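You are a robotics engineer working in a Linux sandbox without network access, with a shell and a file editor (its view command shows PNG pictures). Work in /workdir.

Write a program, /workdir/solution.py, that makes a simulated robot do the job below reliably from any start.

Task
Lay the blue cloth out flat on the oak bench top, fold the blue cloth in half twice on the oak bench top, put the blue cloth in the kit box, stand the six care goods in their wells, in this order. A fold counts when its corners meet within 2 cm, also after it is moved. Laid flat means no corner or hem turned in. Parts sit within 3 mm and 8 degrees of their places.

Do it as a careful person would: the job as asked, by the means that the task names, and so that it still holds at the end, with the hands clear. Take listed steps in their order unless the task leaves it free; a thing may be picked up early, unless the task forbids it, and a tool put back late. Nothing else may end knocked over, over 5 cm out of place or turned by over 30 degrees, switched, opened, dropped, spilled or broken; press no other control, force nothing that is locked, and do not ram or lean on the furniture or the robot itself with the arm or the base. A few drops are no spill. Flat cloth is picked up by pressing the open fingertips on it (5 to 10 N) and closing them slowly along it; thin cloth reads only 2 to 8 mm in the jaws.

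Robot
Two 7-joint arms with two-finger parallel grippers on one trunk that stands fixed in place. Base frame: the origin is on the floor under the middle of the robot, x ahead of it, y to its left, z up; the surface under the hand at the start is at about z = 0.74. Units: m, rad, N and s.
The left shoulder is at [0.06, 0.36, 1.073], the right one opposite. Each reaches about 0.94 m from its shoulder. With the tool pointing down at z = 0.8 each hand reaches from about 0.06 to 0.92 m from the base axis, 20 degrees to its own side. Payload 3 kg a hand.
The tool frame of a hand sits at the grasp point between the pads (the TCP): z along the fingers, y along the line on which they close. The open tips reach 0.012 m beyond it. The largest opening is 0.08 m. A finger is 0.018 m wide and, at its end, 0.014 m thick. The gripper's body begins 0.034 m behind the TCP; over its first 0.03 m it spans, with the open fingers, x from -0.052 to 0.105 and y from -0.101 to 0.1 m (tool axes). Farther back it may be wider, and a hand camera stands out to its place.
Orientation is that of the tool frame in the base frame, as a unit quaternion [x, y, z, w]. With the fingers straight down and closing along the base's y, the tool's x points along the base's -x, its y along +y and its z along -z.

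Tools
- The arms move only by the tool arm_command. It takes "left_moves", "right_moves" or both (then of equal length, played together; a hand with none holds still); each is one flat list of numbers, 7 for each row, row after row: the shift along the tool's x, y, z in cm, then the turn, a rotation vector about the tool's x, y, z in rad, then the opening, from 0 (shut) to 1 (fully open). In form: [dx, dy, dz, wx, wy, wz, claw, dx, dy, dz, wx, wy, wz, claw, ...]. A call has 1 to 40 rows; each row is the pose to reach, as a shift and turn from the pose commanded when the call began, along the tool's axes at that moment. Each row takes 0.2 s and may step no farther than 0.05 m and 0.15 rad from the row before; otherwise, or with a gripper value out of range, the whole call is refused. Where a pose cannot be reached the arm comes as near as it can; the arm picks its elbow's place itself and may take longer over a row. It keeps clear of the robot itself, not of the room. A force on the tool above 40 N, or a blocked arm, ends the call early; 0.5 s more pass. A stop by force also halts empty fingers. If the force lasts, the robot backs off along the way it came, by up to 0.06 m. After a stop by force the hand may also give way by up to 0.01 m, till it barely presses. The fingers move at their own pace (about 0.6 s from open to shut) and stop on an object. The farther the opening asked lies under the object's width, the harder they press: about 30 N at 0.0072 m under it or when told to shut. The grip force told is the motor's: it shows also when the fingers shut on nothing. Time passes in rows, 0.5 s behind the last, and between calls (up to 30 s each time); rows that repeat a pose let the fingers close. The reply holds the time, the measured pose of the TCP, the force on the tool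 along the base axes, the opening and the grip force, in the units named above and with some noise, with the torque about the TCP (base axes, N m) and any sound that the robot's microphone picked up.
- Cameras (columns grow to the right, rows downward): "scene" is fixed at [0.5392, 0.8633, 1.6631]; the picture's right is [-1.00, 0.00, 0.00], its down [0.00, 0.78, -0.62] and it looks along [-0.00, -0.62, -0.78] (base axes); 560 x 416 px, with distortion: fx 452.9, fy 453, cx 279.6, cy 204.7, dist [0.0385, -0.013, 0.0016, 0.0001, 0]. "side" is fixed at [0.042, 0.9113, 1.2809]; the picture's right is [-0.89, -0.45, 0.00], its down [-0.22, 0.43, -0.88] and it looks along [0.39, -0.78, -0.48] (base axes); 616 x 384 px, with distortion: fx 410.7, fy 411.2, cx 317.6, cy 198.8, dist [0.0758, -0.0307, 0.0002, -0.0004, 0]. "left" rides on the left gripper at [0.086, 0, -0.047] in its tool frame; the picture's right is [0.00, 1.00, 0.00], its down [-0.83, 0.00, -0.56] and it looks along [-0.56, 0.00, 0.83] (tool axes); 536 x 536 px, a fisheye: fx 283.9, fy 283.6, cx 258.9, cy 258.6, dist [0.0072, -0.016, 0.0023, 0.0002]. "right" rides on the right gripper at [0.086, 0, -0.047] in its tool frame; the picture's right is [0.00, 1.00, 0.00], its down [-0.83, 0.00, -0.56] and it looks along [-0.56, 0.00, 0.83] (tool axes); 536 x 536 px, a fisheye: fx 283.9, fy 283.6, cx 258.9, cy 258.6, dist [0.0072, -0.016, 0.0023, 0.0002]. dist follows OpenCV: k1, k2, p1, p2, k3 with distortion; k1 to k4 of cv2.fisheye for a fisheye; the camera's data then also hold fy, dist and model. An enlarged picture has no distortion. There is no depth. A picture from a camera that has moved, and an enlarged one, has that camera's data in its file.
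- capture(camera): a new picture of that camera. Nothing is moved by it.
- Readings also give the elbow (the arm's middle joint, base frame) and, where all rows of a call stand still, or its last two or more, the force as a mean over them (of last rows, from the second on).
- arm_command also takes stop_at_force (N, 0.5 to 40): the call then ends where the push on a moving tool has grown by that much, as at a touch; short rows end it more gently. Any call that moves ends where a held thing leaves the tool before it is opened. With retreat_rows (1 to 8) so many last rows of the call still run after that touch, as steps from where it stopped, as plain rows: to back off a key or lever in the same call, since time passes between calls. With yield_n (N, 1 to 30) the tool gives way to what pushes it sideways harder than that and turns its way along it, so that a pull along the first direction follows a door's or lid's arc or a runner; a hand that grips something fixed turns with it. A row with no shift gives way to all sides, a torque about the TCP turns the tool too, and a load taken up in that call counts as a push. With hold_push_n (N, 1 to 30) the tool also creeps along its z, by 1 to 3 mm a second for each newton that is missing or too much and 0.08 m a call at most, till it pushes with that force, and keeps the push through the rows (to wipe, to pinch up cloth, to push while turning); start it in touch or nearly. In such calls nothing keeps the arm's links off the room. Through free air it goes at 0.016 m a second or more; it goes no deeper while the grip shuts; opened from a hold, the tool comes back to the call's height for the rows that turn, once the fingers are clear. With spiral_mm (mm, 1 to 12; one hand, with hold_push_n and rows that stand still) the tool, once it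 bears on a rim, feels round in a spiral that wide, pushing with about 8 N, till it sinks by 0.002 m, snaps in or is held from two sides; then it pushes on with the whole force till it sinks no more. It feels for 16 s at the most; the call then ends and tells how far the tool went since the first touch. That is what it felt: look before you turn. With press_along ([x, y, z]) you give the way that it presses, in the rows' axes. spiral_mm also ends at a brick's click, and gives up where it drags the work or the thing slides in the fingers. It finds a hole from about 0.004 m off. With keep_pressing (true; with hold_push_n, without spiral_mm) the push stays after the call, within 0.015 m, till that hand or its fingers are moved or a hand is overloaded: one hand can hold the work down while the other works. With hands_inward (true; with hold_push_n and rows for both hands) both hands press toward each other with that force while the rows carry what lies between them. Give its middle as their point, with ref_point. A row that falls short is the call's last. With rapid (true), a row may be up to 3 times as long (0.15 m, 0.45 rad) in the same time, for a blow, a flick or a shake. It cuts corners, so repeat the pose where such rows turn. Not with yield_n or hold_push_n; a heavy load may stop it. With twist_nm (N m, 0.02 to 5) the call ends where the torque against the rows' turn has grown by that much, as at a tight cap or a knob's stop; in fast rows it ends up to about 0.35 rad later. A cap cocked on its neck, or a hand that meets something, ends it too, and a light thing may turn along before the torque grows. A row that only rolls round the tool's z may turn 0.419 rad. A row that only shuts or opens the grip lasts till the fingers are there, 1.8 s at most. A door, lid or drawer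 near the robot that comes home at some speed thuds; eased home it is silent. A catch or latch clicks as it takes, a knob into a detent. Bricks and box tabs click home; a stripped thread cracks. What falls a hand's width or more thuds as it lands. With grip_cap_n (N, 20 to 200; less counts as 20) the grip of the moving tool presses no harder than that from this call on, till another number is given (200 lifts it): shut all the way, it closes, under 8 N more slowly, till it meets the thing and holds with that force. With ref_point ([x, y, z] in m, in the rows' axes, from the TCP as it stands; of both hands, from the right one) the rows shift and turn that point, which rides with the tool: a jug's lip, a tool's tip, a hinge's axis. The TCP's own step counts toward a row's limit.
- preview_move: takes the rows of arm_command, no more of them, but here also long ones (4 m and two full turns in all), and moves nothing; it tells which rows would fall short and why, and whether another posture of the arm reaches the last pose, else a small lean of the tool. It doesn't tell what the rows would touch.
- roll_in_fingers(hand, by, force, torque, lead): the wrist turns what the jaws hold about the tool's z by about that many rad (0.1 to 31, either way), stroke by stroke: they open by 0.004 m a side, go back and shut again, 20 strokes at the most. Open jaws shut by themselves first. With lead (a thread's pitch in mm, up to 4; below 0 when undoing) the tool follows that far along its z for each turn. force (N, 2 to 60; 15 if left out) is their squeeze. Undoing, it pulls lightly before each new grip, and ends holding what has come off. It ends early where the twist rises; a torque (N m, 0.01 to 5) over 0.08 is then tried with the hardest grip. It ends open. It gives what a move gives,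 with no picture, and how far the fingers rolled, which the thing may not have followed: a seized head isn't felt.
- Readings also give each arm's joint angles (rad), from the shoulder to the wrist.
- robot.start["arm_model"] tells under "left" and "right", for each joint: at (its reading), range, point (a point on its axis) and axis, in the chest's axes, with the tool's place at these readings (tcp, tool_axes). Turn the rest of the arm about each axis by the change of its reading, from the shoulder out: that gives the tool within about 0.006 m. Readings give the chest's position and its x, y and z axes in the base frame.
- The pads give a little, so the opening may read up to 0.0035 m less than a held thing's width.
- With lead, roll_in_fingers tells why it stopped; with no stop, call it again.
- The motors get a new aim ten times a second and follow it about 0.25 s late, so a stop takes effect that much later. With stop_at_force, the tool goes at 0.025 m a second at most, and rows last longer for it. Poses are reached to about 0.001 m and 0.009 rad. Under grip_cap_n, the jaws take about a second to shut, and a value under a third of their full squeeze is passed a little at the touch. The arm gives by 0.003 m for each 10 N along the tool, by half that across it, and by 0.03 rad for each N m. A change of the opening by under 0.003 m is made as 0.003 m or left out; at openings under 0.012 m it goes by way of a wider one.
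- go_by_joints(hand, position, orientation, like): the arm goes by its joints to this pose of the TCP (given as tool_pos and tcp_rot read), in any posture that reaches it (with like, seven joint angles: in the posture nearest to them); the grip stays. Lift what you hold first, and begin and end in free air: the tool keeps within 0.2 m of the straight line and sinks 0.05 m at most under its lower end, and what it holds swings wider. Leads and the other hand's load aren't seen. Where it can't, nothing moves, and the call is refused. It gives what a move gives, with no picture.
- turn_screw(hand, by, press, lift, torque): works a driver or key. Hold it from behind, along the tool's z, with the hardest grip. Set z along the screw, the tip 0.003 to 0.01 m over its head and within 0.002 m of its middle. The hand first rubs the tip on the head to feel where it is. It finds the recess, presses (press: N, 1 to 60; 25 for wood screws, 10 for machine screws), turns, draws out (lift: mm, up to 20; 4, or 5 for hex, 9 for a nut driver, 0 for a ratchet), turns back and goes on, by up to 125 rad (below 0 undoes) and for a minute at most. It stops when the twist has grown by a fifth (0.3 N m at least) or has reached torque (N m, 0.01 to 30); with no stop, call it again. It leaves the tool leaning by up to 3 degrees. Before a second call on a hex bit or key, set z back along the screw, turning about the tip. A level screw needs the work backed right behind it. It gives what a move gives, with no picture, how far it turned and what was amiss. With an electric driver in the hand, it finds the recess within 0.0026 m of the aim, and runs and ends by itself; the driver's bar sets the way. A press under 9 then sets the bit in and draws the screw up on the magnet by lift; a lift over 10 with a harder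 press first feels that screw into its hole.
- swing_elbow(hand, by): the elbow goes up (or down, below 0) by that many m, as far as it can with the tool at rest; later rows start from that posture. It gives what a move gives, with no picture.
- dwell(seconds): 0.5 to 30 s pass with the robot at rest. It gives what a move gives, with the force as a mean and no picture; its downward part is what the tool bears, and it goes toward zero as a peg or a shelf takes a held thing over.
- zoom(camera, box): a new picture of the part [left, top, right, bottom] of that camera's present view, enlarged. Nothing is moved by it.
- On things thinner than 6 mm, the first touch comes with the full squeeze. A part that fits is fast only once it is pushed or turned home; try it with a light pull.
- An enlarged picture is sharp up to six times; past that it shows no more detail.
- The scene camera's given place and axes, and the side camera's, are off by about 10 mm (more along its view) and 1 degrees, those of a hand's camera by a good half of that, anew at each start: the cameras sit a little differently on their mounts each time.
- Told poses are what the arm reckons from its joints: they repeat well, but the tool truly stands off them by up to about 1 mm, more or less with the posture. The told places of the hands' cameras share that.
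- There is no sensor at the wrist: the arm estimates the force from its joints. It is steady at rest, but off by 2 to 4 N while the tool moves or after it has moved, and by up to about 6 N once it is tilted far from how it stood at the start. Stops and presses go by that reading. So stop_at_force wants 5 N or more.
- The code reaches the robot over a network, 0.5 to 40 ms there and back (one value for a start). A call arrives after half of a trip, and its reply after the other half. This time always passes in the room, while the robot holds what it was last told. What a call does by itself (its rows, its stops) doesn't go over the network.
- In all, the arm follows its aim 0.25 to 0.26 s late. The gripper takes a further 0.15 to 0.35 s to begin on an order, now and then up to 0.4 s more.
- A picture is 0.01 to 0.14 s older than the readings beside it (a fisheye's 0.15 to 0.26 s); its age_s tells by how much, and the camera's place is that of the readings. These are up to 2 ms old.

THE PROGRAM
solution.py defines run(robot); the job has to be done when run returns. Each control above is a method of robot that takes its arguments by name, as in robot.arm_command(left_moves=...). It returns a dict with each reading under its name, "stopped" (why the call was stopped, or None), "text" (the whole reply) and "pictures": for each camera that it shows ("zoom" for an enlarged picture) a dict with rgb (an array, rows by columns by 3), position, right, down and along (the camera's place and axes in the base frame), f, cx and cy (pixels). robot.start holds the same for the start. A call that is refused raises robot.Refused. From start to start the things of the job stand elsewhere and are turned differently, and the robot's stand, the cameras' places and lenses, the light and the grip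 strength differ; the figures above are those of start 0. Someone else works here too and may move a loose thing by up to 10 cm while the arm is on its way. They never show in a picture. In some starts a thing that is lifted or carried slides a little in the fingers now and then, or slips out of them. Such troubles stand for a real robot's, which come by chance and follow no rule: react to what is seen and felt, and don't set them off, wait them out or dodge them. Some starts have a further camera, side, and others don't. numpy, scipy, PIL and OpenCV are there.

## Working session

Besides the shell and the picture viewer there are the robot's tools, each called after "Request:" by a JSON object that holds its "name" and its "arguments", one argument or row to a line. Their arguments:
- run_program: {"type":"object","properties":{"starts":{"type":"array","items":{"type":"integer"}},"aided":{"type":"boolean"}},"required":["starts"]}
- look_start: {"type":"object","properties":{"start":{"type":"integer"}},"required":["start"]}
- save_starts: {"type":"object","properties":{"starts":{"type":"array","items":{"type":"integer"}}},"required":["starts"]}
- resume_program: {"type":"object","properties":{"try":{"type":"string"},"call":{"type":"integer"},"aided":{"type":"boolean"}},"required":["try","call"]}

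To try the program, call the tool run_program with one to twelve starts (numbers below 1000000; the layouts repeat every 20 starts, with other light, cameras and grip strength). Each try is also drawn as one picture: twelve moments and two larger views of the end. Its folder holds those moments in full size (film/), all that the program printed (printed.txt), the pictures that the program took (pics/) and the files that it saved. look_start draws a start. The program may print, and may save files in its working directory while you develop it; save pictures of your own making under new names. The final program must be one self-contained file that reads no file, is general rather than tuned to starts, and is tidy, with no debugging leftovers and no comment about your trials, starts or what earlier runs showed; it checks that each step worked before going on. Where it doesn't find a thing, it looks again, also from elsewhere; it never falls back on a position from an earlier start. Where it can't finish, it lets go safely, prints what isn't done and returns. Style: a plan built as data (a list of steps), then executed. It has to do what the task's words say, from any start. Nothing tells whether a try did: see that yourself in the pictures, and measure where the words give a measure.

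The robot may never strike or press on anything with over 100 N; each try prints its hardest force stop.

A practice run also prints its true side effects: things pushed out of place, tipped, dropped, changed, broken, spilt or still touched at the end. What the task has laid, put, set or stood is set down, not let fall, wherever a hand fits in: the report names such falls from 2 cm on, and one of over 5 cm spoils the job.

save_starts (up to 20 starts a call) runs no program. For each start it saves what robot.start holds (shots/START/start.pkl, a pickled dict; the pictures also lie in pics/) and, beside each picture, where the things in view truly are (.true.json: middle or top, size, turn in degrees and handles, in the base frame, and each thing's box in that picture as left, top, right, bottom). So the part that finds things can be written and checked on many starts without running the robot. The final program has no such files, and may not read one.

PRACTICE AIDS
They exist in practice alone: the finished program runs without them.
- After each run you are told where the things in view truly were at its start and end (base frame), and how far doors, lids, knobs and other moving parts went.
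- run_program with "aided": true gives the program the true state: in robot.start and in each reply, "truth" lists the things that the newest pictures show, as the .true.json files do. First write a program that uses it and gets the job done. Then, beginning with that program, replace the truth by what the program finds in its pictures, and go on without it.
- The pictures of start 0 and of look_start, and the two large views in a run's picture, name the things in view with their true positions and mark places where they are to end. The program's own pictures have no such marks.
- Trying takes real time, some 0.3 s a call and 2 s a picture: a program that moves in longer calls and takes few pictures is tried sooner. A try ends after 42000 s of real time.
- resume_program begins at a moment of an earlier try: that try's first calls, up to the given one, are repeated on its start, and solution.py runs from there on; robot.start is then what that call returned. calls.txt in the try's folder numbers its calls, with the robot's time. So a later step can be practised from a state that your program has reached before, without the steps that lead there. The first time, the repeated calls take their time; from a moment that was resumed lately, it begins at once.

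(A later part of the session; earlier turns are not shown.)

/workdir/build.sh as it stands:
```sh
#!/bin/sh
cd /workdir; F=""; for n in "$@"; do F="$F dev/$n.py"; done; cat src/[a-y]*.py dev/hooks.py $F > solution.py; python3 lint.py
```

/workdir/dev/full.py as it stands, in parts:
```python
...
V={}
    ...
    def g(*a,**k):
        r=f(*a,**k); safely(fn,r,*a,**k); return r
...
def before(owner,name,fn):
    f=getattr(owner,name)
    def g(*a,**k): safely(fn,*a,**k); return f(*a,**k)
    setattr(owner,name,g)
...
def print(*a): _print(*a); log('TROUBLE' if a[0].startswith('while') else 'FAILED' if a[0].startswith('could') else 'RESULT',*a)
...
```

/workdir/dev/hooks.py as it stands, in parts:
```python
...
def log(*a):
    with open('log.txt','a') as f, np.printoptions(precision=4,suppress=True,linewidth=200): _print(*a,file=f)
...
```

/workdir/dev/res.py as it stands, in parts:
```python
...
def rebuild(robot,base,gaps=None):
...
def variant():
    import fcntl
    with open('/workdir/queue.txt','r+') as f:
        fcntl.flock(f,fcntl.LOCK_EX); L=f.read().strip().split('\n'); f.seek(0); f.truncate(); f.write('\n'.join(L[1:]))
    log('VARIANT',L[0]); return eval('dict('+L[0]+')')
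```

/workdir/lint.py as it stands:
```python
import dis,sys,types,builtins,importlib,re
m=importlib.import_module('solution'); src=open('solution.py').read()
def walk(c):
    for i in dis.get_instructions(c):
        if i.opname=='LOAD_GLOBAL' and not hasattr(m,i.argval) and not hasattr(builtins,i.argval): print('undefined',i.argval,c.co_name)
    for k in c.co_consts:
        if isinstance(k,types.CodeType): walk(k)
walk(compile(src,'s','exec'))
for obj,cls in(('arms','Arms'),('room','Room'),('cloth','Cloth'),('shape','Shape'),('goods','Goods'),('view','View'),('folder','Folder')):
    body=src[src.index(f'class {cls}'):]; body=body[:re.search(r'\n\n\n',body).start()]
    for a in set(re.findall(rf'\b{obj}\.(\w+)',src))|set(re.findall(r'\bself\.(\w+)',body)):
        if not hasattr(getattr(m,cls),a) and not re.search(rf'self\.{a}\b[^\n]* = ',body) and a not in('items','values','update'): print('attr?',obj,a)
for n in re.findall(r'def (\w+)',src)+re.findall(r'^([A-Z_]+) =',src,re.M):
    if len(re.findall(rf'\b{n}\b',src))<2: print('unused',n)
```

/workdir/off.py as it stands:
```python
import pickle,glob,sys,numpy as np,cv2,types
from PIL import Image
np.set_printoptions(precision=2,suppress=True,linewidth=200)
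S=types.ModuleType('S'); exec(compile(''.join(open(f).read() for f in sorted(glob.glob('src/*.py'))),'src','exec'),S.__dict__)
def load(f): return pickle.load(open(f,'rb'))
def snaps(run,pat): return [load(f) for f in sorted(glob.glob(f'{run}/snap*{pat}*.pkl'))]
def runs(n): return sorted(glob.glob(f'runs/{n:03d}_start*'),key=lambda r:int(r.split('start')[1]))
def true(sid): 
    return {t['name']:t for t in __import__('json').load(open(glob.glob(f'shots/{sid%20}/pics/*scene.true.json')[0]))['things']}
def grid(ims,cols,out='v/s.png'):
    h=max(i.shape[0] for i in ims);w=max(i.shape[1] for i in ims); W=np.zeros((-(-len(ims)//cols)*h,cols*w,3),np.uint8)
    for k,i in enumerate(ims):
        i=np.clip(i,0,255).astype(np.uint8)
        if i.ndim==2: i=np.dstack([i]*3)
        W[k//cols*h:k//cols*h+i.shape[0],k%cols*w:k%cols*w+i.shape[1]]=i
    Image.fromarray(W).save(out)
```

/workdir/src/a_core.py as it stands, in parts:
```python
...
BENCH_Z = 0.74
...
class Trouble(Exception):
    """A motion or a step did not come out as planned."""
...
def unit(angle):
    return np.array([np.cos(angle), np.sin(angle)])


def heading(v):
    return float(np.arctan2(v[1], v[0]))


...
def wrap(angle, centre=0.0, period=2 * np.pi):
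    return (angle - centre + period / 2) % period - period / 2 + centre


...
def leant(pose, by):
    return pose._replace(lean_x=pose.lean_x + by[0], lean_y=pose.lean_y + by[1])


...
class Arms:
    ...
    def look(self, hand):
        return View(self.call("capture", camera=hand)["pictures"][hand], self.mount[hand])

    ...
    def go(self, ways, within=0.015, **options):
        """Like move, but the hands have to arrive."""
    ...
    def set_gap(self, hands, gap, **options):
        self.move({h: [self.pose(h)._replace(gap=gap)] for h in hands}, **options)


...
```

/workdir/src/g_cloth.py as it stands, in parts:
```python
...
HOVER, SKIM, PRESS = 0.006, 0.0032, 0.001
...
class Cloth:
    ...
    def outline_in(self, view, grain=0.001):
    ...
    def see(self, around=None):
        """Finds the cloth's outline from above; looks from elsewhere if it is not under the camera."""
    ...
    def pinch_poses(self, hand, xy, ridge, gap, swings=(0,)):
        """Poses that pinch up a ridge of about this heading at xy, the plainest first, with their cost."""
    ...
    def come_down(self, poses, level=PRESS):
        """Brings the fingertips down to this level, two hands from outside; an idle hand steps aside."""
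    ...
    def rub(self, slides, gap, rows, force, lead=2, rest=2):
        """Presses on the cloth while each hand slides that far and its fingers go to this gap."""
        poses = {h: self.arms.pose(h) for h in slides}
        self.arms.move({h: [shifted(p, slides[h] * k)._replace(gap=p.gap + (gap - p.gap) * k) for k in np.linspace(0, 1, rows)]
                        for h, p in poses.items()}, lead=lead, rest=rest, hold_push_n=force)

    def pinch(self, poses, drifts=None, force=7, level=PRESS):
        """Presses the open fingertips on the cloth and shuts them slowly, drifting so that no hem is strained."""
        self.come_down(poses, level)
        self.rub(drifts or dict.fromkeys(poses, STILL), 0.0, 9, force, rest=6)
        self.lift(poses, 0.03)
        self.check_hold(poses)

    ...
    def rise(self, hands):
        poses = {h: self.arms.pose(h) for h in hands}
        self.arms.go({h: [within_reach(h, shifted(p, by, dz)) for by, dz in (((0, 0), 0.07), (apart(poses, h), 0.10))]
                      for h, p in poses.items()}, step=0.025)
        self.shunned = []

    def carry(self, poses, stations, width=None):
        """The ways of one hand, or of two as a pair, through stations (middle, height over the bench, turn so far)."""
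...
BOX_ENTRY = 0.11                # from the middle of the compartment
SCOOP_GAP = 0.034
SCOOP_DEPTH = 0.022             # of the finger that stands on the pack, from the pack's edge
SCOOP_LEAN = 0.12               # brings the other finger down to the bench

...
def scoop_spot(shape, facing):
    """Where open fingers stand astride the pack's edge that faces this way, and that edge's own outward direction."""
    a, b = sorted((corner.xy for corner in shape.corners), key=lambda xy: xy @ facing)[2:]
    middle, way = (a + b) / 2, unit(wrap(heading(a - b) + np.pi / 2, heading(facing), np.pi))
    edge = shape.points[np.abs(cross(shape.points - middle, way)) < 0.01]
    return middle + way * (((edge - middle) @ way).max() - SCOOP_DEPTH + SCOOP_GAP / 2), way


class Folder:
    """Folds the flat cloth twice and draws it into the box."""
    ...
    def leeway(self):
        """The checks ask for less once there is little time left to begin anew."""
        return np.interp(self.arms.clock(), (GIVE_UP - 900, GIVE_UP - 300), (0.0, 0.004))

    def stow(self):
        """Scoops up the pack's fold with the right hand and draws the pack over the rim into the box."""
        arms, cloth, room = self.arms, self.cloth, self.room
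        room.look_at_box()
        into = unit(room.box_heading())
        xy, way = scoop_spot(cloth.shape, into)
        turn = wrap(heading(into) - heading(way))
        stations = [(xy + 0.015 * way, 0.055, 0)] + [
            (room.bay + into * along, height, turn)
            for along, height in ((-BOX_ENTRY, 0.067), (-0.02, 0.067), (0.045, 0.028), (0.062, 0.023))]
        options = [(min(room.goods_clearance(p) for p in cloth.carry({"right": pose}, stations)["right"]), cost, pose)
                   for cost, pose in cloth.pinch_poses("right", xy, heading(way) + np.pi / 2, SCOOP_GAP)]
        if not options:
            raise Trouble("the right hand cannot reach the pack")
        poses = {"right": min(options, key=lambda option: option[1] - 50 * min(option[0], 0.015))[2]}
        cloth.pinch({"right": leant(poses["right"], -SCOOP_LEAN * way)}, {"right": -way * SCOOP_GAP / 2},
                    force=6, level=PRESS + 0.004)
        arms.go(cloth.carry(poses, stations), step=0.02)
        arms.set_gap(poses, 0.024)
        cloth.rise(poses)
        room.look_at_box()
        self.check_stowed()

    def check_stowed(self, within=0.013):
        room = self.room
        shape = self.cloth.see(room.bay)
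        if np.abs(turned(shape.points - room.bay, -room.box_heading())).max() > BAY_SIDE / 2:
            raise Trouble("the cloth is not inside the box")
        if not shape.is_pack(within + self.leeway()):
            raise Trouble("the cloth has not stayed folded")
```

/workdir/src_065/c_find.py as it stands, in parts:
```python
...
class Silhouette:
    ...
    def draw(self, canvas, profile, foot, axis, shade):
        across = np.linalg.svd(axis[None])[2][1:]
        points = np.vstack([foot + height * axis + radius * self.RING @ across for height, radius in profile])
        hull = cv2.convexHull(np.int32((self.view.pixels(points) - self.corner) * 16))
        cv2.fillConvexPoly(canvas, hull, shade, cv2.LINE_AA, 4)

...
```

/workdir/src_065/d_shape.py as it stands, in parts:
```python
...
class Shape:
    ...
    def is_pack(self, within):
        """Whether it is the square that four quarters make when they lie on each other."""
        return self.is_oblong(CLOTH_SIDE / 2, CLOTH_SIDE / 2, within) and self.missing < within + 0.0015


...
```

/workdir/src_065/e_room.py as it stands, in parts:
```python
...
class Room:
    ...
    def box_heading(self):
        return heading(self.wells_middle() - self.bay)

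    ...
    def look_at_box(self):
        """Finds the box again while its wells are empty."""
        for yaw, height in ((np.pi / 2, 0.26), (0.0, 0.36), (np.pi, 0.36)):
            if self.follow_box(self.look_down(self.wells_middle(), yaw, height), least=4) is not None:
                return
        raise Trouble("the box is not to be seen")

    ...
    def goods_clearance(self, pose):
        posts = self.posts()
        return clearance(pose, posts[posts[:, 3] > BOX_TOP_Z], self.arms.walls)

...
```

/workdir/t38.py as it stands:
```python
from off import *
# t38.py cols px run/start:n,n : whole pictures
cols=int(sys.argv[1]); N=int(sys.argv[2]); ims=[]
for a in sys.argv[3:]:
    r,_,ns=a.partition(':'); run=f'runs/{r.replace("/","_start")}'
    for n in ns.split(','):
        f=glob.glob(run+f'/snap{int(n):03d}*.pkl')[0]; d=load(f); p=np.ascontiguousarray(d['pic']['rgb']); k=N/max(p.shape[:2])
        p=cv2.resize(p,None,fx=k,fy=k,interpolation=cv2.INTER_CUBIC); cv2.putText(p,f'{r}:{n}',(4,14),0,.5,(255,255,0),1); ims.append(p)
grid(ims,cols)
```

View /workdir/v/s.png

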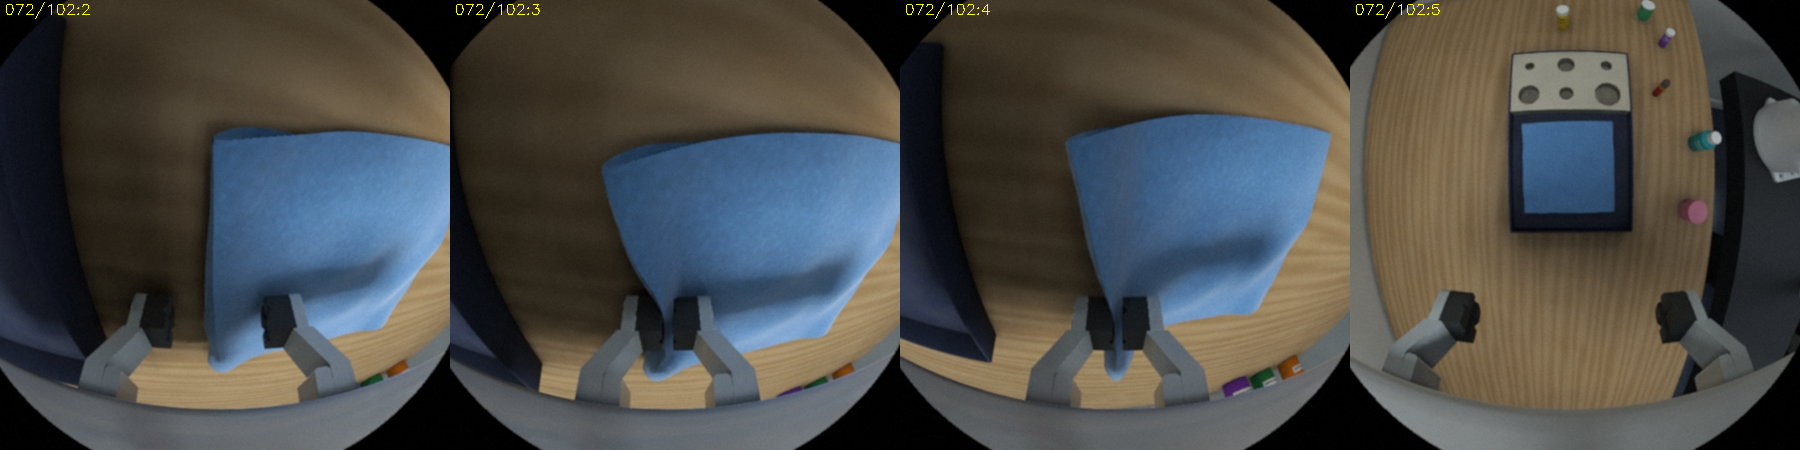

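```bash
cd /workdir && python3 - <<'E'
p='src/g_cloth.py'; s=open(p).read()
s=s.replace('''SCOOP_GAP = 0.034
SCOOP_DEPTH = 0.022 ''','''SCOOP_GAP = 0.038
SCOOP_DEPTH = 0.026 ''')
a=s.index('    def stow(self):'); b=s.index('    def check_stowed(')
s=s[:a]+'''    def draw(self, xy, way, stations):
        """Scoops up the pack's edge with the right hand, draws it through these stations and lets it go."""
        arms, cloth = self.arms, self.cloth
        options = [(min(self.room.goods_clearance(p) for p in cloth.carry({"right": pose}, stations)["right"]), cost, pose)
                   for cost, pose in cloth.pinch_poses("right", xy, heading(way) + np.pi / 2, SCOOP_GAP)]
        if not options:
            raise Trouble("the right hand cannot reach the pack")
        poses = {"right": min(options, key=lambda option: option[1] - 50 * min(option[0], 0.015))[2]}
        cloth.pinch({"right": leant(poses["right"], -SCOOP_LEAN * way)}, {"right": -way * SCOOP_GAP / 2},
                    force=6, level=PRESS + 0.004)
        arms.go(cloth.carry(poses, stations), step=0.02)
        arms.set_gap(poses, 0.024)
        cloth.rise(poses)

    def tighten(self):
        """Draws the pack a little way by its fold: the bench holds the outer ply back, which takes up its slack."""
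        xy, way = scoop_spot(self.cloth.shape, unit(self.room.box_heading()))
        end = xy + (TIGHTENING - SCOOP_GAP / 2) * way
        self.draw(xy, way, [(xy - 0.01 * way, TH, 0), (end, 0.023, 0)])
        if not self.cloth.see(end - 0.045 * way).is_pack(0.0105 + self.leeway()):
            raise Trouble("the quarters do not lie on each other")

    def stow(self):
        """Draws the pack by its fold over the rim into the box."""
        room = self.room
        room.look_at_box()
        into = unit(room.box_heading())
        xy, way = scoop_spot(self.cloth.shape, into)
        turn = wrap(heading(into) - heading(way))
        self.draw(xy, way, [(xy + 0.015 * way, 0.055, 0)] + [
            (room.bay + into * along, height, turn)
            for along, height in ((-BOX_ENTRY, 0.067), (-0.02, 0.067), (0.045, 0.028), (0.062, 0.023))])
        room.look_at_box()
        self.check_stowed()

'''+s[b:]
s=s.replace('''SCOOP_LEAN = 0.12 ''','''TIGHTENING = 0.04
TH = 0.04
SCOOP_LEAN = 0.12 ''')
open(p,'w').write(s)
E
cat > dev/x.py <<'E'
def run(robot):
    global SCOOP_GAP,SCOOP_DEPTH,SCOOP_LEAN,TH,TIGHTENING
    V.update(variant()); g=V.get; a,room,C=rebuild(robot,g('base','065_start102')); F=Folder(C); room.look_at_box=lambda:None
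    SCOOP_DEPTH=g('depth',.026); SCOOP_GAP=SCOOP_DEPTH+g('out',.012); SCOOP_LEAN=g('lean',.12); TH=g('th',.04); TIGHTENING=g('far',.04)
    TAG[0]='see'; s=C.shape=C.outline_in(a.look('right'))
    def snap(*x,**k): TAG[0]='hold'; a.look('right'); TAG[0]='see'
    before(Cloth,'rise',snap); before(Arms,'set_gap',snap)
    try: F.tighten()
    except Trouble as e: log('FAILED',e)
E
./build.sh res full x; echo "th=.04" > queue.txt; cat t57.py
```

```text
attr? room min
attr? goods get
unused start_id
unused thing
from mock import *
import time
for sid in range(20):
    R,a,room=world(sid); C=S.Cloth(a,room); F=S.Folder(C); w=room.work; t=time.time(); L=[]
    C.see=lambda around=None:(setattr(C,'shape',rect(around,.144,.286 if len(L)==1 else .144,S.heading(L[-1].way))),C.shape)[1]
    def hl(lay,poses,width=None):
        L.append(lay); ways=C.carry(poses,S.stations_of(lay,poses)[::2]); rb=lambda P:int(1000*S.room_between(*map(S.arm_balls,S.HANDS,P)))
        print('   ',np.round(lay.end,2),round(S.wrap(S.heading(lay.way),-2),2),lay.sweep,'strain',round(F.strain(lay,poses),2),'pinch room',rb(poses.values()),[rb(p) for p in zip(*ways.values())],end='')
    F.hang_and_lay=hl; C.pinch=lambda *a,**k:None; C.rise=lambda *a:None; a.go=lambda *a,**k:None; a.set_gap=lambda *a:None
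    C.gather=lambda P:setattr(a,'pose',lambda h:P[h])
    print(sid,np.round(room.bay,2),np.round(w,2),end='')
    C.shape=rect(w,.283,.283,.05); F.fold_first(); F.fold_second(); print(' t',round(time.time()-t,1))
```

Request:
{"name": "resume_program", "arguments": {
  "try": "070_start102",
  "call": 112,
  "aided": true
}}

```text
start 102: the program ran to its end; ended at 250 s after 12 calls; force stops 0; side effects: none; picture: runs/073_start102/film.png
truly, at the start (base frame, m): blue cloth middle [0.53, 0.279, 0.759], its own corners [[0.459, 0.334, 0.76], [0.521, 0.277, 0.74], [0.5, 0.222, 0.742], [0.576, 0.364, 0.741]], 26% lying open; oak bench top top [0.59, -0.09, 0.74], turned -90.0 degrees; kit box top [0.5, -0.268, 0.744], turned -90.0 degrees; teal wash bottle middle [0.283, -0.321, 0.775], turned 44.0 degrees; yellow wax stick middle [0.377, -0.058, 0.768], turned -34.0 degrees; pink polish jar middle [0.299, -0.205, 0.761], turned 108.0 degrees; red dusting brush middle [0.355, -0.404, 0.768], turned 11.0 degrees; green silk reel middle [0.36, -0.578, 0.763], turned 87.0 degrees; purple pearl vial middle [0.33, -0.513, 0.765], turned -81.0 degrees; purple seed bead jar middle [0.875, 0.23, 0.782], turned -81.0 degrees; navy kit box middle [0.5, -0.32, 0.753], turned -90.0 degrees; green seed bead jar middle [0.885, 0.32, 0.782], turned -90.0 degrees; orange seed bead jar middle [0.87, 0.41, 0.782], turned -99.0 degrees
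truly, at the end (base frame, m): blue cloth middle [0.501, -0.081, 0.743], its own corners [[0.551, 0.002, 0.744], [0.553, 0.001, 0.741], [0.559, -0.018, 0.741], [0.552, 0.0, 0.747]], 26% lying open; oak bench top top [0.59, -0.09, 0.74], turned -90.0 degrees; kit box top [0.5, -0.268, 0.744], turned -90.0 degrees; teal wash bottle middle [0.283, -0.321, 0.775], turned 44.0 degrees; yellow wax stick middle [0.511, -0.538, 0.768], turned -99.0 degrees; pink polish jar middle [0.299, -0.205, 0.761], turned 108.0 degrees; red dusting brush middle [0.355, -0.404, 0.768], turned 11.0 degrees; green silk reel middle [0.36, -0.578, 0.763], turned 87.0 degrees; purple pearl vial middle [0.33, -0.513, 0.765], turned -81.0 degrees; orange seed bead jar middle [0.87, 0.41, 0.782], turned -99.0 degrees; green seed bead jar middle [0.885, 0.32, 0.782], turned -90.0 degrees
```

```bash
cd /workdir; cut -c1-200 runs/073_start102/log.txt
```

```text
VARIANT th=.04
#1 snap1 right see ([[0.547, 0.034, 0.743], [0.548, 0.032, 0.741], [0.555, 0.011, 0.741], [0.548, 0.033, 0.746]], 0.26, 0.754)
DOWN [array([ 0.5043, -0.1162,  0.758 ,  0.18  ])]
#2  n=17  real=14 clk=236.1 L=[0.58, 0.5193, 0.9606, -1.5736, 0.0042, -0.0014] F=[0.1, -0.3, 0.5] o=0.0799 g=0.0 e=0.383 q3=-0.344 R=[0.505, -0.1163, 0.7713, 0.1826, -0.0247, 0.1163] F=[-0.5, 1.0, 0.1
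#3  n=5  real=20 clk=237.6 R=[0.5043, -0.1158, 0.7573, 0.1826, -0.0247, 0.1163] F=[0.3, -0.2, 0.7] o=0.0377 g=0.1 e=-0.275 q3=0.159
#4  n=17 {'hold_push_n': 6} real=54 clk=241.6 R=[0.5009, -0.0969, 0.7539, 0.1786, -0.0167, 0.1191] F=[0.0, -2.9, 3.9] o=0.0026 g=33.9 e=-0.265 q3=0.155
#5  n=1  real=60 clk=242.3 R=[0.5004, -0.0967, 0.7813, 0.1786, -0.0187, 0.1189] F=[-1.5, 0.0, -0.7] o=0.0026 g=34.0 e=-0.2719 q3=0.159
hold {'right': 0.0026}
#6  n=3  real=68 clk=243.4 R=[0.5086, -0.1368, 0.7631, 0.1842, -0.004, -0.0004] F=[-0.1, 0.2, 0.0] o=0.0026 g=34.6 e=-0.261 q3=-0.002
#7 snap2 right hold ([[0.551, 0.002, 0.744], [0.553, 0.001, 0.741], [0.56, -0.018, 0.741], [0.552, -0.001, 0.747]], 0.25, 0.765)
#8  n=1  real=76 clk=244.7 R=[0.5087, -0.1367, 0.7632, 0.1842, -0.0038, -0.0024] F=[-0.7, 0.3, -0.5] o=0.0238 g=0.1 e=-0.261 q3=-0.003
#9 snap3 right hold ([[0.551, 0.002, 0.744], [0.553, 0.001, 0.741], [0.559, -0.018, 0.741], [0.552, 0.0, 0.747]], 0.26, 0.757)
#10  n=5  real=84 clk=246.3 R=[0.508, -0.1369, 0.8628, 0.1842, -0.0038, -0.0024] F=[-0.3, 0.5, -1.6] o=0.0238 g=0.1 e=-0.293 q3=-0.002
#11  n=14  real=89 clk=249.6 L=[0.5803, 0.5198, 0.9601, -1.5736, -0.0042, -0.0014] F=[-0.4, 0.2, -0.1] o=0.0799 g=0.1 e=0.3829 q3=-0.344 R=[0.4994, -0.0164, 1.0405, 1.5679, 0.0036, -0.4495] F=[-1.0, -
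#12 snap4 right see ([[0.551, 0.002, 0.744], [0.553, 0.001, 0.741], [0.559, -0.018, 0.741], [0.552, 0.0, 0.747]], 0.26, 0.756)
SHAPE 0 area 0.258 frame [147 147] miss 5 | open 0.26 top 0.756 [ 3 19 20  3 21  6] [[-3, 6], [-1, 5], [5, -14], [-2, 4]]
```

```bash
cd /workdir && python3 - <<'E'
import glob,re,collections
C=collections.Counter(); low=[]
for f in sorted(glob.glob('runs/06[1-5]_start*/log.txt')):
    L=open(f).read().split('\n')
    for k,l in enumerate(L):
        m=re.match(r"#(\d+)  n=(\d+) \{'hold_push_n': (\d+)\}",l)
        if m and m.group(2)=='17':
            nx=next((x for x in L[k+1:] if x.startswith('#')),'')
            for (o,g),(o2,g2) in zip(re.findall(r' o=([\d.-]+) g=([\d.-]+)',l),re.findall(r' o=([\d.-]+) g=([\d.-]+)',nx)):
                C[m.group(3),float(g)<20,float(g2)<20]+=1
                if float(g)<20 or float(g2)<20: low.append((f[5:18],m.group(1),m.group(3),o,g,o2,g2))
print(C)
for x in low[:50]: print(*x)
E
```

```text
Counter({('7', False, False): 471, ('20', True, True): 71, ('7', True, False): 70, ('7', True, True): 50, ('6', True, True): 5, ('7', False, True): 1, ('6', False, False): 1})
061_start80/l 181 20 0.0266 0.0 0.0266 0.0
061_start80/l 198 7 0.0049 5.5 0.0032 42.7
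061_start80/l 235 7 0.0066 8.7 0.0018 43.6
061_start80/l 248 7 0.0053 6.0 0.0018 43.0
061_start80/l 274 7 0.0063 10.2 0.0053 6.8
061_start81/l 67 7 0.004 12.5 0.0038 12.0
061_start81/l 94 7 0.0038 5.0 0.0032 2.1
061_start81/l 253 7 0.0036 13.5 0.0036 13.7
061_start81/l 253 7 0.0022 4.2 0.0014 44.5
061_start81/l 356 20 0.0272 0.0 0.0272 0.1
061_start81/l 368 20 0.0274 0.1 0.0276 0.0
061_start81/l 380 20 0.0272 0.0 0.0276 0.1
061_start81/l 392 20 0.028 0.1 0.0284 0.0
061_start81/l 404 20 0.0252 2.0 0.0284 0.0
061_start82/l 45 7 0.0052 0.3 0.0022 32.6
061_start82/l 45 7 0.0067 1.1 0.0026 32.1
061_start82/l 95 7 0.003 4.5 0.0019 31.8
061_start82/l 152 7 0.0052 4.3 0.0011 31.6
061_start82/l 201 20 0.0274 0.2 0.0278 0.1
061_start82/l 219 7 0.0044 3.8 0.0022 32.1
061_start82/l 232 7 0.0044 3.6 0.0019 31.9
061_start82/l 288 7 0.0041 5.7 0.0041 4.6
061_start82/l 314 7 0.0041 4.8 0.0019 32.1
061_start82/l 314 7 0.0044 3.3 0.0019 31.8
061_start83/l 48 7 0.0105 6.5 0.0025 35.9
061_start83/l 81 7 0.0034 5.9 0.0021 36.0
061_start83/l 94 7 0.0059 0.3 0.0021 35.8
061_start83/l 94 7 0.0036 1.4 0.0023 35.9
061_start83/l 149 20 0.0281 0.0 0.0277 0.0
061_start83/l 161 20 0.0273 0.0 0.0275 0.0
061_start83/l 178 7 0.0099 0.9 0.0027 11.9
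061_start83/l 178 7 0.0109 0.1 0.0029 10.3
061_start83/l 218 7 0.0038 5.8 0.0038 4.9
061_start83/l 312 7 0.0021 13.1 0.0021 13.0
061_start83/l 323 20 0.0279 0.0 0.0283 0.0
061_start83/l 335 20 0.0267 0.9 0.0265 0.0
061_start84/l 64 7 0.0071 25.4 0.0034 11.4
061_start84/l 127 20 0.0275 1.3 0.0269 0.0
061_start84/l 139 20 0.0272 1.7 0.0269 0.1
061_start84/l 151 20 0.0265 2.3 0.0289 0.0
061_start84/l 163 20 0.0269 2.2 0.0262 0.1
061_start84/l 175 20 0.0279 0.1 0.0282 0.0
061_start84/l 205 7 0.0075 6.2 0.0071 5.1
061_start84/l 310 7 0.0054 4.4 0.002 36.5
061_start85/l 70 7 0.0058 4.5 0.0054 3.5
061_start85/l 84 7 0.0 18.6 0.0 18.5
061_start85/l 84 7 0.0061 1.1 0.0029 26.2
061_start85/l 123 7 0.0065 4.0 0.0022 25.7
061_start85/l 123 7 0.0025 10.2 0.0025 9.9
061_start85/l 193 20 0.0263 3.2 0.0288 0.1
```

```bash
cd /workdir && cat > dev/x.py <<'E'
def run(robot):
    V.update(variant()); g=V.get; a,room,C=rebuild(robot,g('base','065_start102')); F=Folder(C); room.look_at_box=lambda:None; R='right'
    TAG[0]='see'; s=C.shape=C.outline_in(a.look('right')); TAG[0]='hold'
    xy,way=scoop_spot(s,unit(room.box_heading())); pose=C.pinch_poses(R,xy,heading(way)+np.pi/2,SCOOP_GAP)[0][1]
    C.come_down({R:leant(pose,-.12*way)},PRESS+.004)
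    C.rub({R:-way*SCOOP_GAP/2},g('grip',.003),g('rows',6),6,rest=6); a.look(R)
    for d,z in g('path'):
        a.go({R:[pose._replace(x=(xy+(d-SCOOP_GAP/2)*way)[0],y=(xy+(d-SCOOP_GAP/2)*way)[1],z=BENCH_Z+z,gap=g('grip',.003))]},step=.02); a.look(R)
    a.set_gap([R],.024); C.rise([R]); TAG[0]='see'; C.see(xy-.02*way)
E
./build.sh res full x; echo "grip=.0025,path=[(.0,.04),(.04,.03),(.05,.09),(.04,.03)]" > queue.txt
```

```text
attr? room min
attr? goods get
unused tighten
unused start_id
unused thing
```

Request:
{"name": "resume_program", "arguments": {
  "try": "070_start102",
  "call": 112,
  "aided": true
}}

```text
start 102: the program ran to its end; ended at 253 s after 17 calls; force stops 0; side effects: none; picture: runs/074_start102/film.png
truly, at the start (base frame, m): blue cloth middle [0.53, 0.279, 0.759], its own corners [[0.459, 0.334, 0.76], [0.521, 0.277, 0.74], [0.5, 0.222, 0.742], [0.576, 0.364, 0.741]], 26% lying open; oak bench top top [0.59, -0.09, 0.74], turned -90.0 degrees; kit box top [0.5, -0.268, 0.744], turned -90.0 degrees; teal wash bottle middle [0.283, -0.321, 0.775], turned 44.0 degrees; yellow wax stick middle [0.377, -0.058, 0.768], turned -34.0 degrees; pink polish jar middle [0.299, -0.205, 0.761], turned 108.0 degrees; red dusting brush middle [0.355, -0.404, 0.768], turned 11.0 degrees; green silk reel middle [0.36, -0.578, 0.763], turned 87.0 degrees; purple pearl vial middle [0.33, -0.513, 0.765], turned -81.0 degrees; purple seed bead jar middle [0.875, 0.23, 0.782], turned -81.0 degrees; navy kit box middle [0.5, -0.32, 0.753], turned -90.0 degrees; green seed bead jar middle [0.885, 0.32, 0.782], turned -90.0 degrees; orange seed bead jar middle [0.87, 0.41, 0.782], turned -99.0 degrees
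truly, at the end (base frame, m): blue cloth middle [0.508, -0.118, 0.746], its own corners [[0.562, -0.048, 0.743], [0.563, -0.05, 0.741], [0.57, -0.07, 0.741], [0.563, -0.048, 0.747]], 20% lying open; oak bench top top [0.59, -0.09, 0.74], turned -90.0 degrees; kit box top [0.5, -0.268, 0.744], turned -90.0 degrees; teal wash bottle middle [0.283, -0.321, 0.775], turned 44.0 degrees; yellow wax stick middle [0.511, -0.538, 0.768], turned -99.0 degrees; pink polish jar middle [0.299, -0.205, 0.761], turned 108.0 degrees; red dusting brush middle [0.355, -0.404, 0.768], turned 11.0 degrees; green silk reel middle [0.36, -0.578, 0.763], turned 87.0 degrees; purple pearl vial middle [0.33, -0.513, 0.765], turned -81.0 degrees; orange seed bead jar middle [0.87, 0.41, 0.782], turned -99.0 degrees; green seed bead jar middle [0.885, 0.32, 0.782], turned -90.0 degrees
```

```bash
cd /workdir; cut -c1-200 runs/074_start102/log.txt;  python3 t38.py 5 360 074/102:2,3,4,5,6
```

```text
VARIANT grip=.0025,path=[(.0,.04),(.04,.03),(.05,.09),(.04,.03)]
#1 snap1 right see ([[0.547, 0.034, 0.743], [0.548, 0.032, 0.741], [0.555, 0.011, 0.741], [0.548, 0.033, 0.746]], 0.26, 0.754)
DOWN [array([ 0.5042, -0.1162,  0.758 ,  0.1811])]
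#2  n=17  real=10 clk=235.9 L=[0.58, 0.5191, 0.9606, -1.5736, -0.0042, -0.0014] F=[-1.0, -0.3, -0.1] o=0.0799 g=0.0 e=0.383 q3=-0.344 R=[0.5051, -0.1162, 0.7707, 0.1886, -0.0229, 0.1144] F=[-0.8, 0.2,
#3  n=5  real=15 clk=237.4 R=[0.504, -0.1164, 0.7579, 0.1806, -0.0213, 0.1247] F=[-1.4, 0.7, 0.1] o=0.0377 g=0.1 e=-0.277 q3=0.171
#4  n=14 {'hold_push_n': 6} real=41 clk=240.8 R=[0.5009, -0.0971, 0.7541, 0.1766, -0.0169, 0.1231] F=[0.9, -2.9, 4.3] o=0.0036 g=11.0 e=-0.266 q3=0.161
#5 snap2 right hold ([[0.544, 0.043, 0.743], [0.545, 0.041, 0.741], [0.553, 0.02, 0.741], [0.545, 0.042, 0.746]], 0.25, 0.756)
#6  n=2  real=60 clk=242.6 R=[0.5005, -0.0969, 0.7773, 0.1842, -0.0042, 0.0016] F=[-0.2, 0.0, -0.7] o=0.0036 g=4.6 e=-0.2468 q3=-0.01
#7 snap3 right hold ([[0.545, 0.037, 0.744], [0.547, 0.035, 0.741], [0.554, 0.015, 0.741], [0.547, 0.035, 0.747]], 0.24, 0.778)
#8  n=3  real=69 clk=243.8 R=[0.5078, -0.1372, 0.7701, 0.1762, -0.0015, -0.0062] F=[-1.6, 1.1, -1.3] o=0.0036 g=4.6 e=-0.26 q3=-0.023
#9 snap4 right hold ([[0.553, -0.001, 0.744], [0.554, -0.003, 0.741], [0.561, -0.023, 0.741], [0.554, -0.003, 0.747]], 0.25, 0.771)
#10  n=4  real=79 clk=245.3 R=[0.5091, -0.1478, 0.8301, 0.1842, -0.0004, 0.004] F=[-0.7, 1.3, -1.2] o=0.0036 g=4.7 e=-0.2852 q3=-0.017
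#11 snap5 right hold ([[0.562, -0.048, 0.741], [0.563, -0.05, 0.741], [0.57, -0.07, 0.741], [0.564, -0.049, 0.744]], 0.18, 0.831)
#12  n=4  real=94 clk=246.7 R=[0.5087, -0.1357, 0.7699, 0.1842, 0.0016, 0.0042] F=[-0.4, -1.0, 0.3] o=0.0036 g=4.6 e=-0.2611 q3=-0.009
#13 snap6 right hold ([[0.562, -0.048, 0.743], [0.563, -0.049, 0.741], [0.57, -0.07, 0.741], [0.563, -0.048, 0.746]], 0.2, 0.78)
#14  n=1  real=103 clk=247.7 R=[0.5088, -0.1359, 0.7698, 0.1782, 0.0002, -0.002] F=[-0.2, -1.1, -1.5] o=0.0235 g=0.0 e=-0.2602 q3=-0.017
#15  n=5  real=110 clk=249.2 R=[0.508, -0.1364, 0.8702, 0.1782, 0.0002, -0.002] F=[-0.4, 0.5, -1.2] o=0.0235 g=0.2 e=-0.294 q3=-0.021
#16  n=14  real=116 clk=252.6 L=[0.5797, 0.52, 0.96, -1.5722, 0.0042, -0.0014] F=[-1.1, -0.6, 0.4] o=0.0799 g=0.0 e=0.3831 q3=-0.344 R=[0.5003, -0.0199, 1.0397, 1.5737, -0.0008, -0.4495] F=[-0.6, -0.5
#17 snap7 right see ([[0.562, -0.048, 0.743], [0.563, -0.05, 0.741], [0.57, -0.07, 0.741], [0.563, -0.048, 0.747]], 0.2, 0.766)
SHAPE 0 area 0.193 frame [112 148] miss 7 | open 0.2 top 0.766 [ 2 21 23  4 23  6] [[-2, 6], [-2, 4], [5, -16], [-2, 6]]
```

View /workdir/v/s.png

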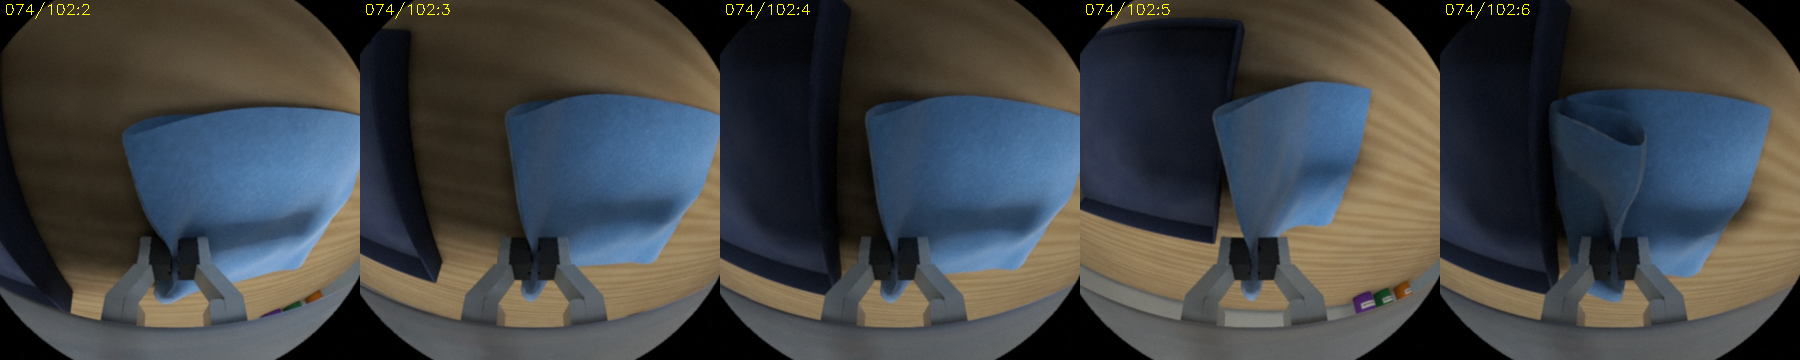

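```bash
cd /workdir && cat > dev/x.py <<'E'
def run(robot):
    V.update(variant()); g=V.get; a,room,C=rebuild(robot,g('base','065_start102')); F=Folder(C); room.look_at_box=lambda:None; R='right'
    TAG[0]='see'; s=C.shape=C.outline_in(a.look('right')); TAG[0]='hold'; into=unit(room.box_heading())
    xy,way=scoop_spot(s,into); pose=C.pinch_poses(R,xy,heading(way)+np.pi/2,SCOOP_GAP)[0][1]; turn=wrap(heading(into)-heading(way))
    C.come_down({R:leant(pose,-.12*way)},PRESS+.004)
    C.rub({R:-way*SCOOP_GAP/2},g('grip',.003),g('rows',6),6,rest=6); a.look(R)
    for st in [(xy+.015*way,.055,0)]+[(room.bay+into*al,h,turn) for al,h in ((-.11,.067),(-.02,.067),(.045,.028),(.062,.023))]:
        a.go({R:[C.carry({R:pose},[st])[R][0]._replace(gap=g('grip'))]},step=.02); a.look(R)
    a.set_gap([R],.024); C.rise([R]); TAG[0]='see'; C.see(room.bay)
E
./build.sh res full x; echo "grip=0.,rows=6" > queue.txt
```

```text
attr? room min
attr? goods get
unused tighten
unused start_id
unused thing
```

Request:
{"name": "resume_program", "arguments": {
  "try": "070_start102",
  "call": 112,
  "aided": true
}}

```text
start 102: the program ran to its end; ended at 254 s after 19 calls; force stops 0; side effects: none; picture: runs/075_start102/film.png
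truly, at the start (base frame, m): blue cloth middle [0.53, 0.279, 0.759], its own corners [[0.459, 0.334, 0.76], [0.521, 0.277, 0.74], [0.5, 0.222, 0.742], [0.576, 0.364, 0.741]], 26% lying open; oak bench top top [0.59, -0.09, 0.74], turned -90.0 degrees; kit box top [0.5, -0.268, 0.744], turned -90.0 degrees; teal wash bottle middle [0.283, -0.321, 0.775], turned 44.0 degrees; yellow wax stick middle [0.377, -0.058, 0.768], turned -34.0 degrees; pink polish jar middle [0.299, -0.205, 0.761], turned 108.0 degrees; red dusting brush middle [0.355, -0.404, 0.768], turned 11.0 degrees; green silk reel middle [0.36, -0.578, 0.763], turned 87.0 degrees; purple pearl vial middle [0.33, -0.513, 0.765], turned -81.0 degrees; purple seed bead jar middle [0.875, 0.23, 0.782], turned -81.0 degrees; navy kit box middle [0.5, -0.32, 0.753], turned -90.0 degrees; green seed bead jar middle [0.885, 0.32, 0.782], turned -90.0 degrees; orange seed bead jar middle [0.87, 0.41, 0.782], turned -99.0 degrees
truly, at the end (base frame, m): blue cloth middle [0.505, -0.272, 0.747], its own corners [[0.57, -0.203, 0.75], [0.571, -0.203, 0.747], [0.572, -0.213, 0.745], [0.569, -0.202, 0.752]], 27% lying open; oak bench top top [0.59, -0.09, 0.74], turned -90.0 degrees; kit box top [0.5, -0.268, 0.744], turned -90.0 degrees; teal wash bottle middle [0.283, -0.321, 0.775], turned 44.0 degrees; yellow wax stick middle [0.511, -0.538, 0.768], turned -99.0 degrees; pink polish jar middle [0.299, -0.205, 0.761], turned 108.0 degrees; red dusting brush middle [0.355, -0.404, 0.768], turned 11.0 degrees; green silk reel middle [0.36, -0.578, 0.763], turned 87.0 degrees; purple pearl vial middle [0.33, -0.513, 0.765], turned -81.0 degrees; navy kit box middle [0.5, -0.32, 0.753], turned -90.0 degrees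; orange seed bead jar middle [0.87, 0.41, 0.782], turned -99.0 degrees; green seed bead jar middle [0.885, 0.32, 0.782], turned -90.0 degrees
```

```bash
cd /workdir; cut -c1-200 runs/075_start102/log.txt;  echo "grip=0.0025,rows=6" > queue.txt
```

```text
VARIANT grip=0.,rows=6
#1 snap1 right see ([[0.547, 0.034, 0.743], [0.548, 0.032, 0.741], [0.555, 0.011, 0.741], [0.548, 0.033, 0.746]], 0.26, 0.754)
DOWN [array([ 0.5037, -0.1162,  0.758 ,  0.1702])]
#2  n=17  real=18 clk=235.9 L=[0.5803, 0.5193, 0.96, -1.5736, 0.0042, -0.0014] F=[-1.4, -0.4, 0.0] o=0.0799 g=0.0 e=0.383 q3=-0.344 R=[0.5042, -0.1166, 0.7707, 0.1766, -0.0186, 0.1189] F=[-0.7, 0.2, -
#3  n=5  real=24 clk=237.4 R=[0.5036, -0.1159, 0.7579, 0.1645, -0.0278, 0.1182] F=[0.2, 1.0, 1.0] o=0.0377 g=0.1 e=-0.2761 q3=0.162
#4  n=14 {'hold_push_n': 6} real=58 clk=240.8 R=[0.5009, -0.0959, 0.7537, 0.1664, -0.0214, 0.1127] F=[-0.5, -1.7, 8.1] o=0.0029 g=33.9 e=-0.263 q3=0.145
#5 snap2 right hold ([[0.545, 0.043, 0.743], [0.546, 0.042, 0.741], [0.554, 0.021, 0.741], [0.546, 0.042, 0.746]], 0.25, 0.756)
#6  n=3  real=77 clk=242.0 R=[0.5054, -0.1322, 0.7916, 0.1683, -0.0045, 0.0056] F=[-0.4, 1.9, -1.2] o=0.0026 g=34.0 e=-0.268 q3=-0.003
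#7 snap3 right hold ([[0.555, -0.008, 0.744], [0.556, -0.008, 0.741], [0.563, -0.028, 0.741], [0.556, -0.009, 0.747]], 0.23, 0.793)
#8  n=2  real=93 clk=243.0 R=[0.5027, -0.1587, 0.8077, 0.006, 0.0, 0.0] F=[-0.9, 0.6, -1.1] o=0.0026 g=34.2 e=-0.278 q3=-0.051
#9 snap4 right hold ([[0.568, -0.053, 0.742], [0.569, -0.054, 0.741], [0.573, -0.074, 0.741], [0.569, -0.054, 0.746]], 0.21, 0.809)
#10  n=5  real=117 clk=244.6 R=[0.5034, -0.2487, 0.8072, -0.002, -0.002, 0.0] F=[-0.3, 2.0, -0.6] o=0.0026 g=34.0 e=-0.311 q3=-0.075
#11 snap5 right hold ([[0.573, -0.136, 0.745], [0.574, -0.14, 0.741], [0.574, -0.149, 0.747], [0.574, -0.135, 0.748]], 0.21, 0.808)
#12  n=4  real=143 clk=246.1 R=[0.503, -0.3139, 0.7676, -0.002, 0.0, 0.0] F=[-0.1, 0.9, 0.1] o=0.0026 g=34.1 e=-0.329 q3=-0.058
#13 snap6 right hold ([[0.572, -0.188, 0.75], [0.573, -0.188, 0.747], [0.573, -0.198, 0.745], [0.57, -0.187, 0.752]], 0.25, 0.769)
#14  n=1  real=157 clk=246.8 R=[0.503, -0.331, 0.7632, -0.0, 0.006, 0.0] F=[-0.5, 0.5, -0.1] o=0.0026 g=34.4 e=-0.3369 q3=-0.052
#15 snap7 right hold ([[0.57, -0.203, 0.75], [0.571, -0.203, 0.747], [0.572, -0.213, 0.745], [0.569, -0.202, 0.752]], 0.25, 0.765)
#16  n=1  real=179 clk=248.5 R=[0.5031, -0.3315, 0.763, 0.0, 0.006, -0.002] F=[-0.7, 0.6, 0.2] o=0.0238 g=0.0 e=-0.3361 q3=-0.054
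#17  n=5  real=187 clk=250.0 R=[0.5032, -0.3316, 0.8631, -0.0, 0.006, -0.002] F=[0.0, -0.4, -1.1] o=0.0238 g=0.0 e=-0.3489 q3=-0.113
#18  n=16  real=196 clk=253.8 L=[0.5798, 0.5196, 0.9604, -1.5736, -0.0042, -0.0014] F=[-0.8, -0.4, 0.3] o=0.0799 g=0.0 e=0.383 q3=-0.344 R=[0.503, -0.1917, 1.0408, 1.5722, -0.004, -0.4491] F=[0.5, -0.
#19 snap8 right see ([[0.57, -0.203, 0.75], [0.571, -0.203, 0.747], [0.572, -0.213, 0.745], [0.569, -0.202, 0.752]], 0.27, 0.759)
SHAPE 0 area 0.273 frame [150 152] miss 5 | open 0.27 top 0.759 [ 3 10 13  2 11  5] [[-1, 2], [0, 2], [1, -8], [-2, 3]]
```

Request:
{"name": "resume_program", "arguments": {
  "try": "070_start102",
  "call": 112,
  "aided": true
}}

```text
start 102: the program ran to its end; ended at 254 s after 19 calls; force stops 0; side effects: none; picture: runs/076_start102/film.png
truly, at the start (base frame, m): blue cloth middle [0.53, 0.279, 0.759], its own corners [[0.459, 0.334, 0.76], [0.521, 0.277, 0.74], [0.5, 0.222, 0.742], [0.576, 0.364, 0.741]], 26% lying open; oak bench top top [0.59, -0.09, 0.74], turned -90.0 degrees; kit box top [0.5, -0.268, 0.744], turned -90.0 degrees; teal wash bottle middle [0.283, -0.321, 0.775], turned 44.0 degrees; yellow wax stick middle [0.377, -0.058, 0.768], turned -34.0 degrees; pink polish jar middle [0.299, -0.205, 0.761], turned 108.0 degrees; red dusting brush middle [0.355, -0.404, 0.768], turned 11.0 degrees; green silk reel middle [0.36, -0.578, 0.763], turned 87.0 degrees; purple pearl vial middle [0.33, -0.513, 0.765], turned -81.0 degrees; purple seed bead jar middle [0.875, 0.23, 0.782], turned -81.0 degrees; navy kit box middle [0.5, -0.32, 0.753], turned -90.0 degrees; green seed bead jar middle [0.885, 0.32, 0.782], turned -90.0 degrees; orange seed bead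 jar middle [0.87, 0.41, 0.782], turned -99.0 degrees
truly, at the end (base frame, m): blue cloth middle [0.504, -0.272, 0.747], its own corners [[0.57, -0.202, 0.749], [0.571, -0.202, 0.747], [0.57, -0.211, 0.745], [0.569, -0.202, 0.752]], 27% lying open; oak bench top top [0.59, -0.09, 0.74], turned -90.0 degrees; kit box top [0.5, -0.268, 0.744], turned -90.0 degrees; teal wash bottle middle [0.283, -0.321, 0.775], turned 44.0 degrees; yellow wax stick middle [0.511, -0.538, 0.768], turned -99.0 degrees; pink polish jar middle [0.299, -0.205, 0.761], turned 108.0 degrees; red dusting brush middle [0.355, -0.404, 0.768], turned 11.0 degrees; green silk reel middle [0.36, -0.578, 0.763], turned 87.0 degrees; purple pearl vial middle [0.33, -0.513, 0.765], turned -81.0 degrees; navy kit box middle [0.5, -0.32, 0.753], turned -90.0 degrees; orange seed bead jar middle [0.87, 0.41, 0.782], turned -99.0 degrees; green seed bead jar middle [0.885, 0.32, 0.782], turned -90.0 degrees
```

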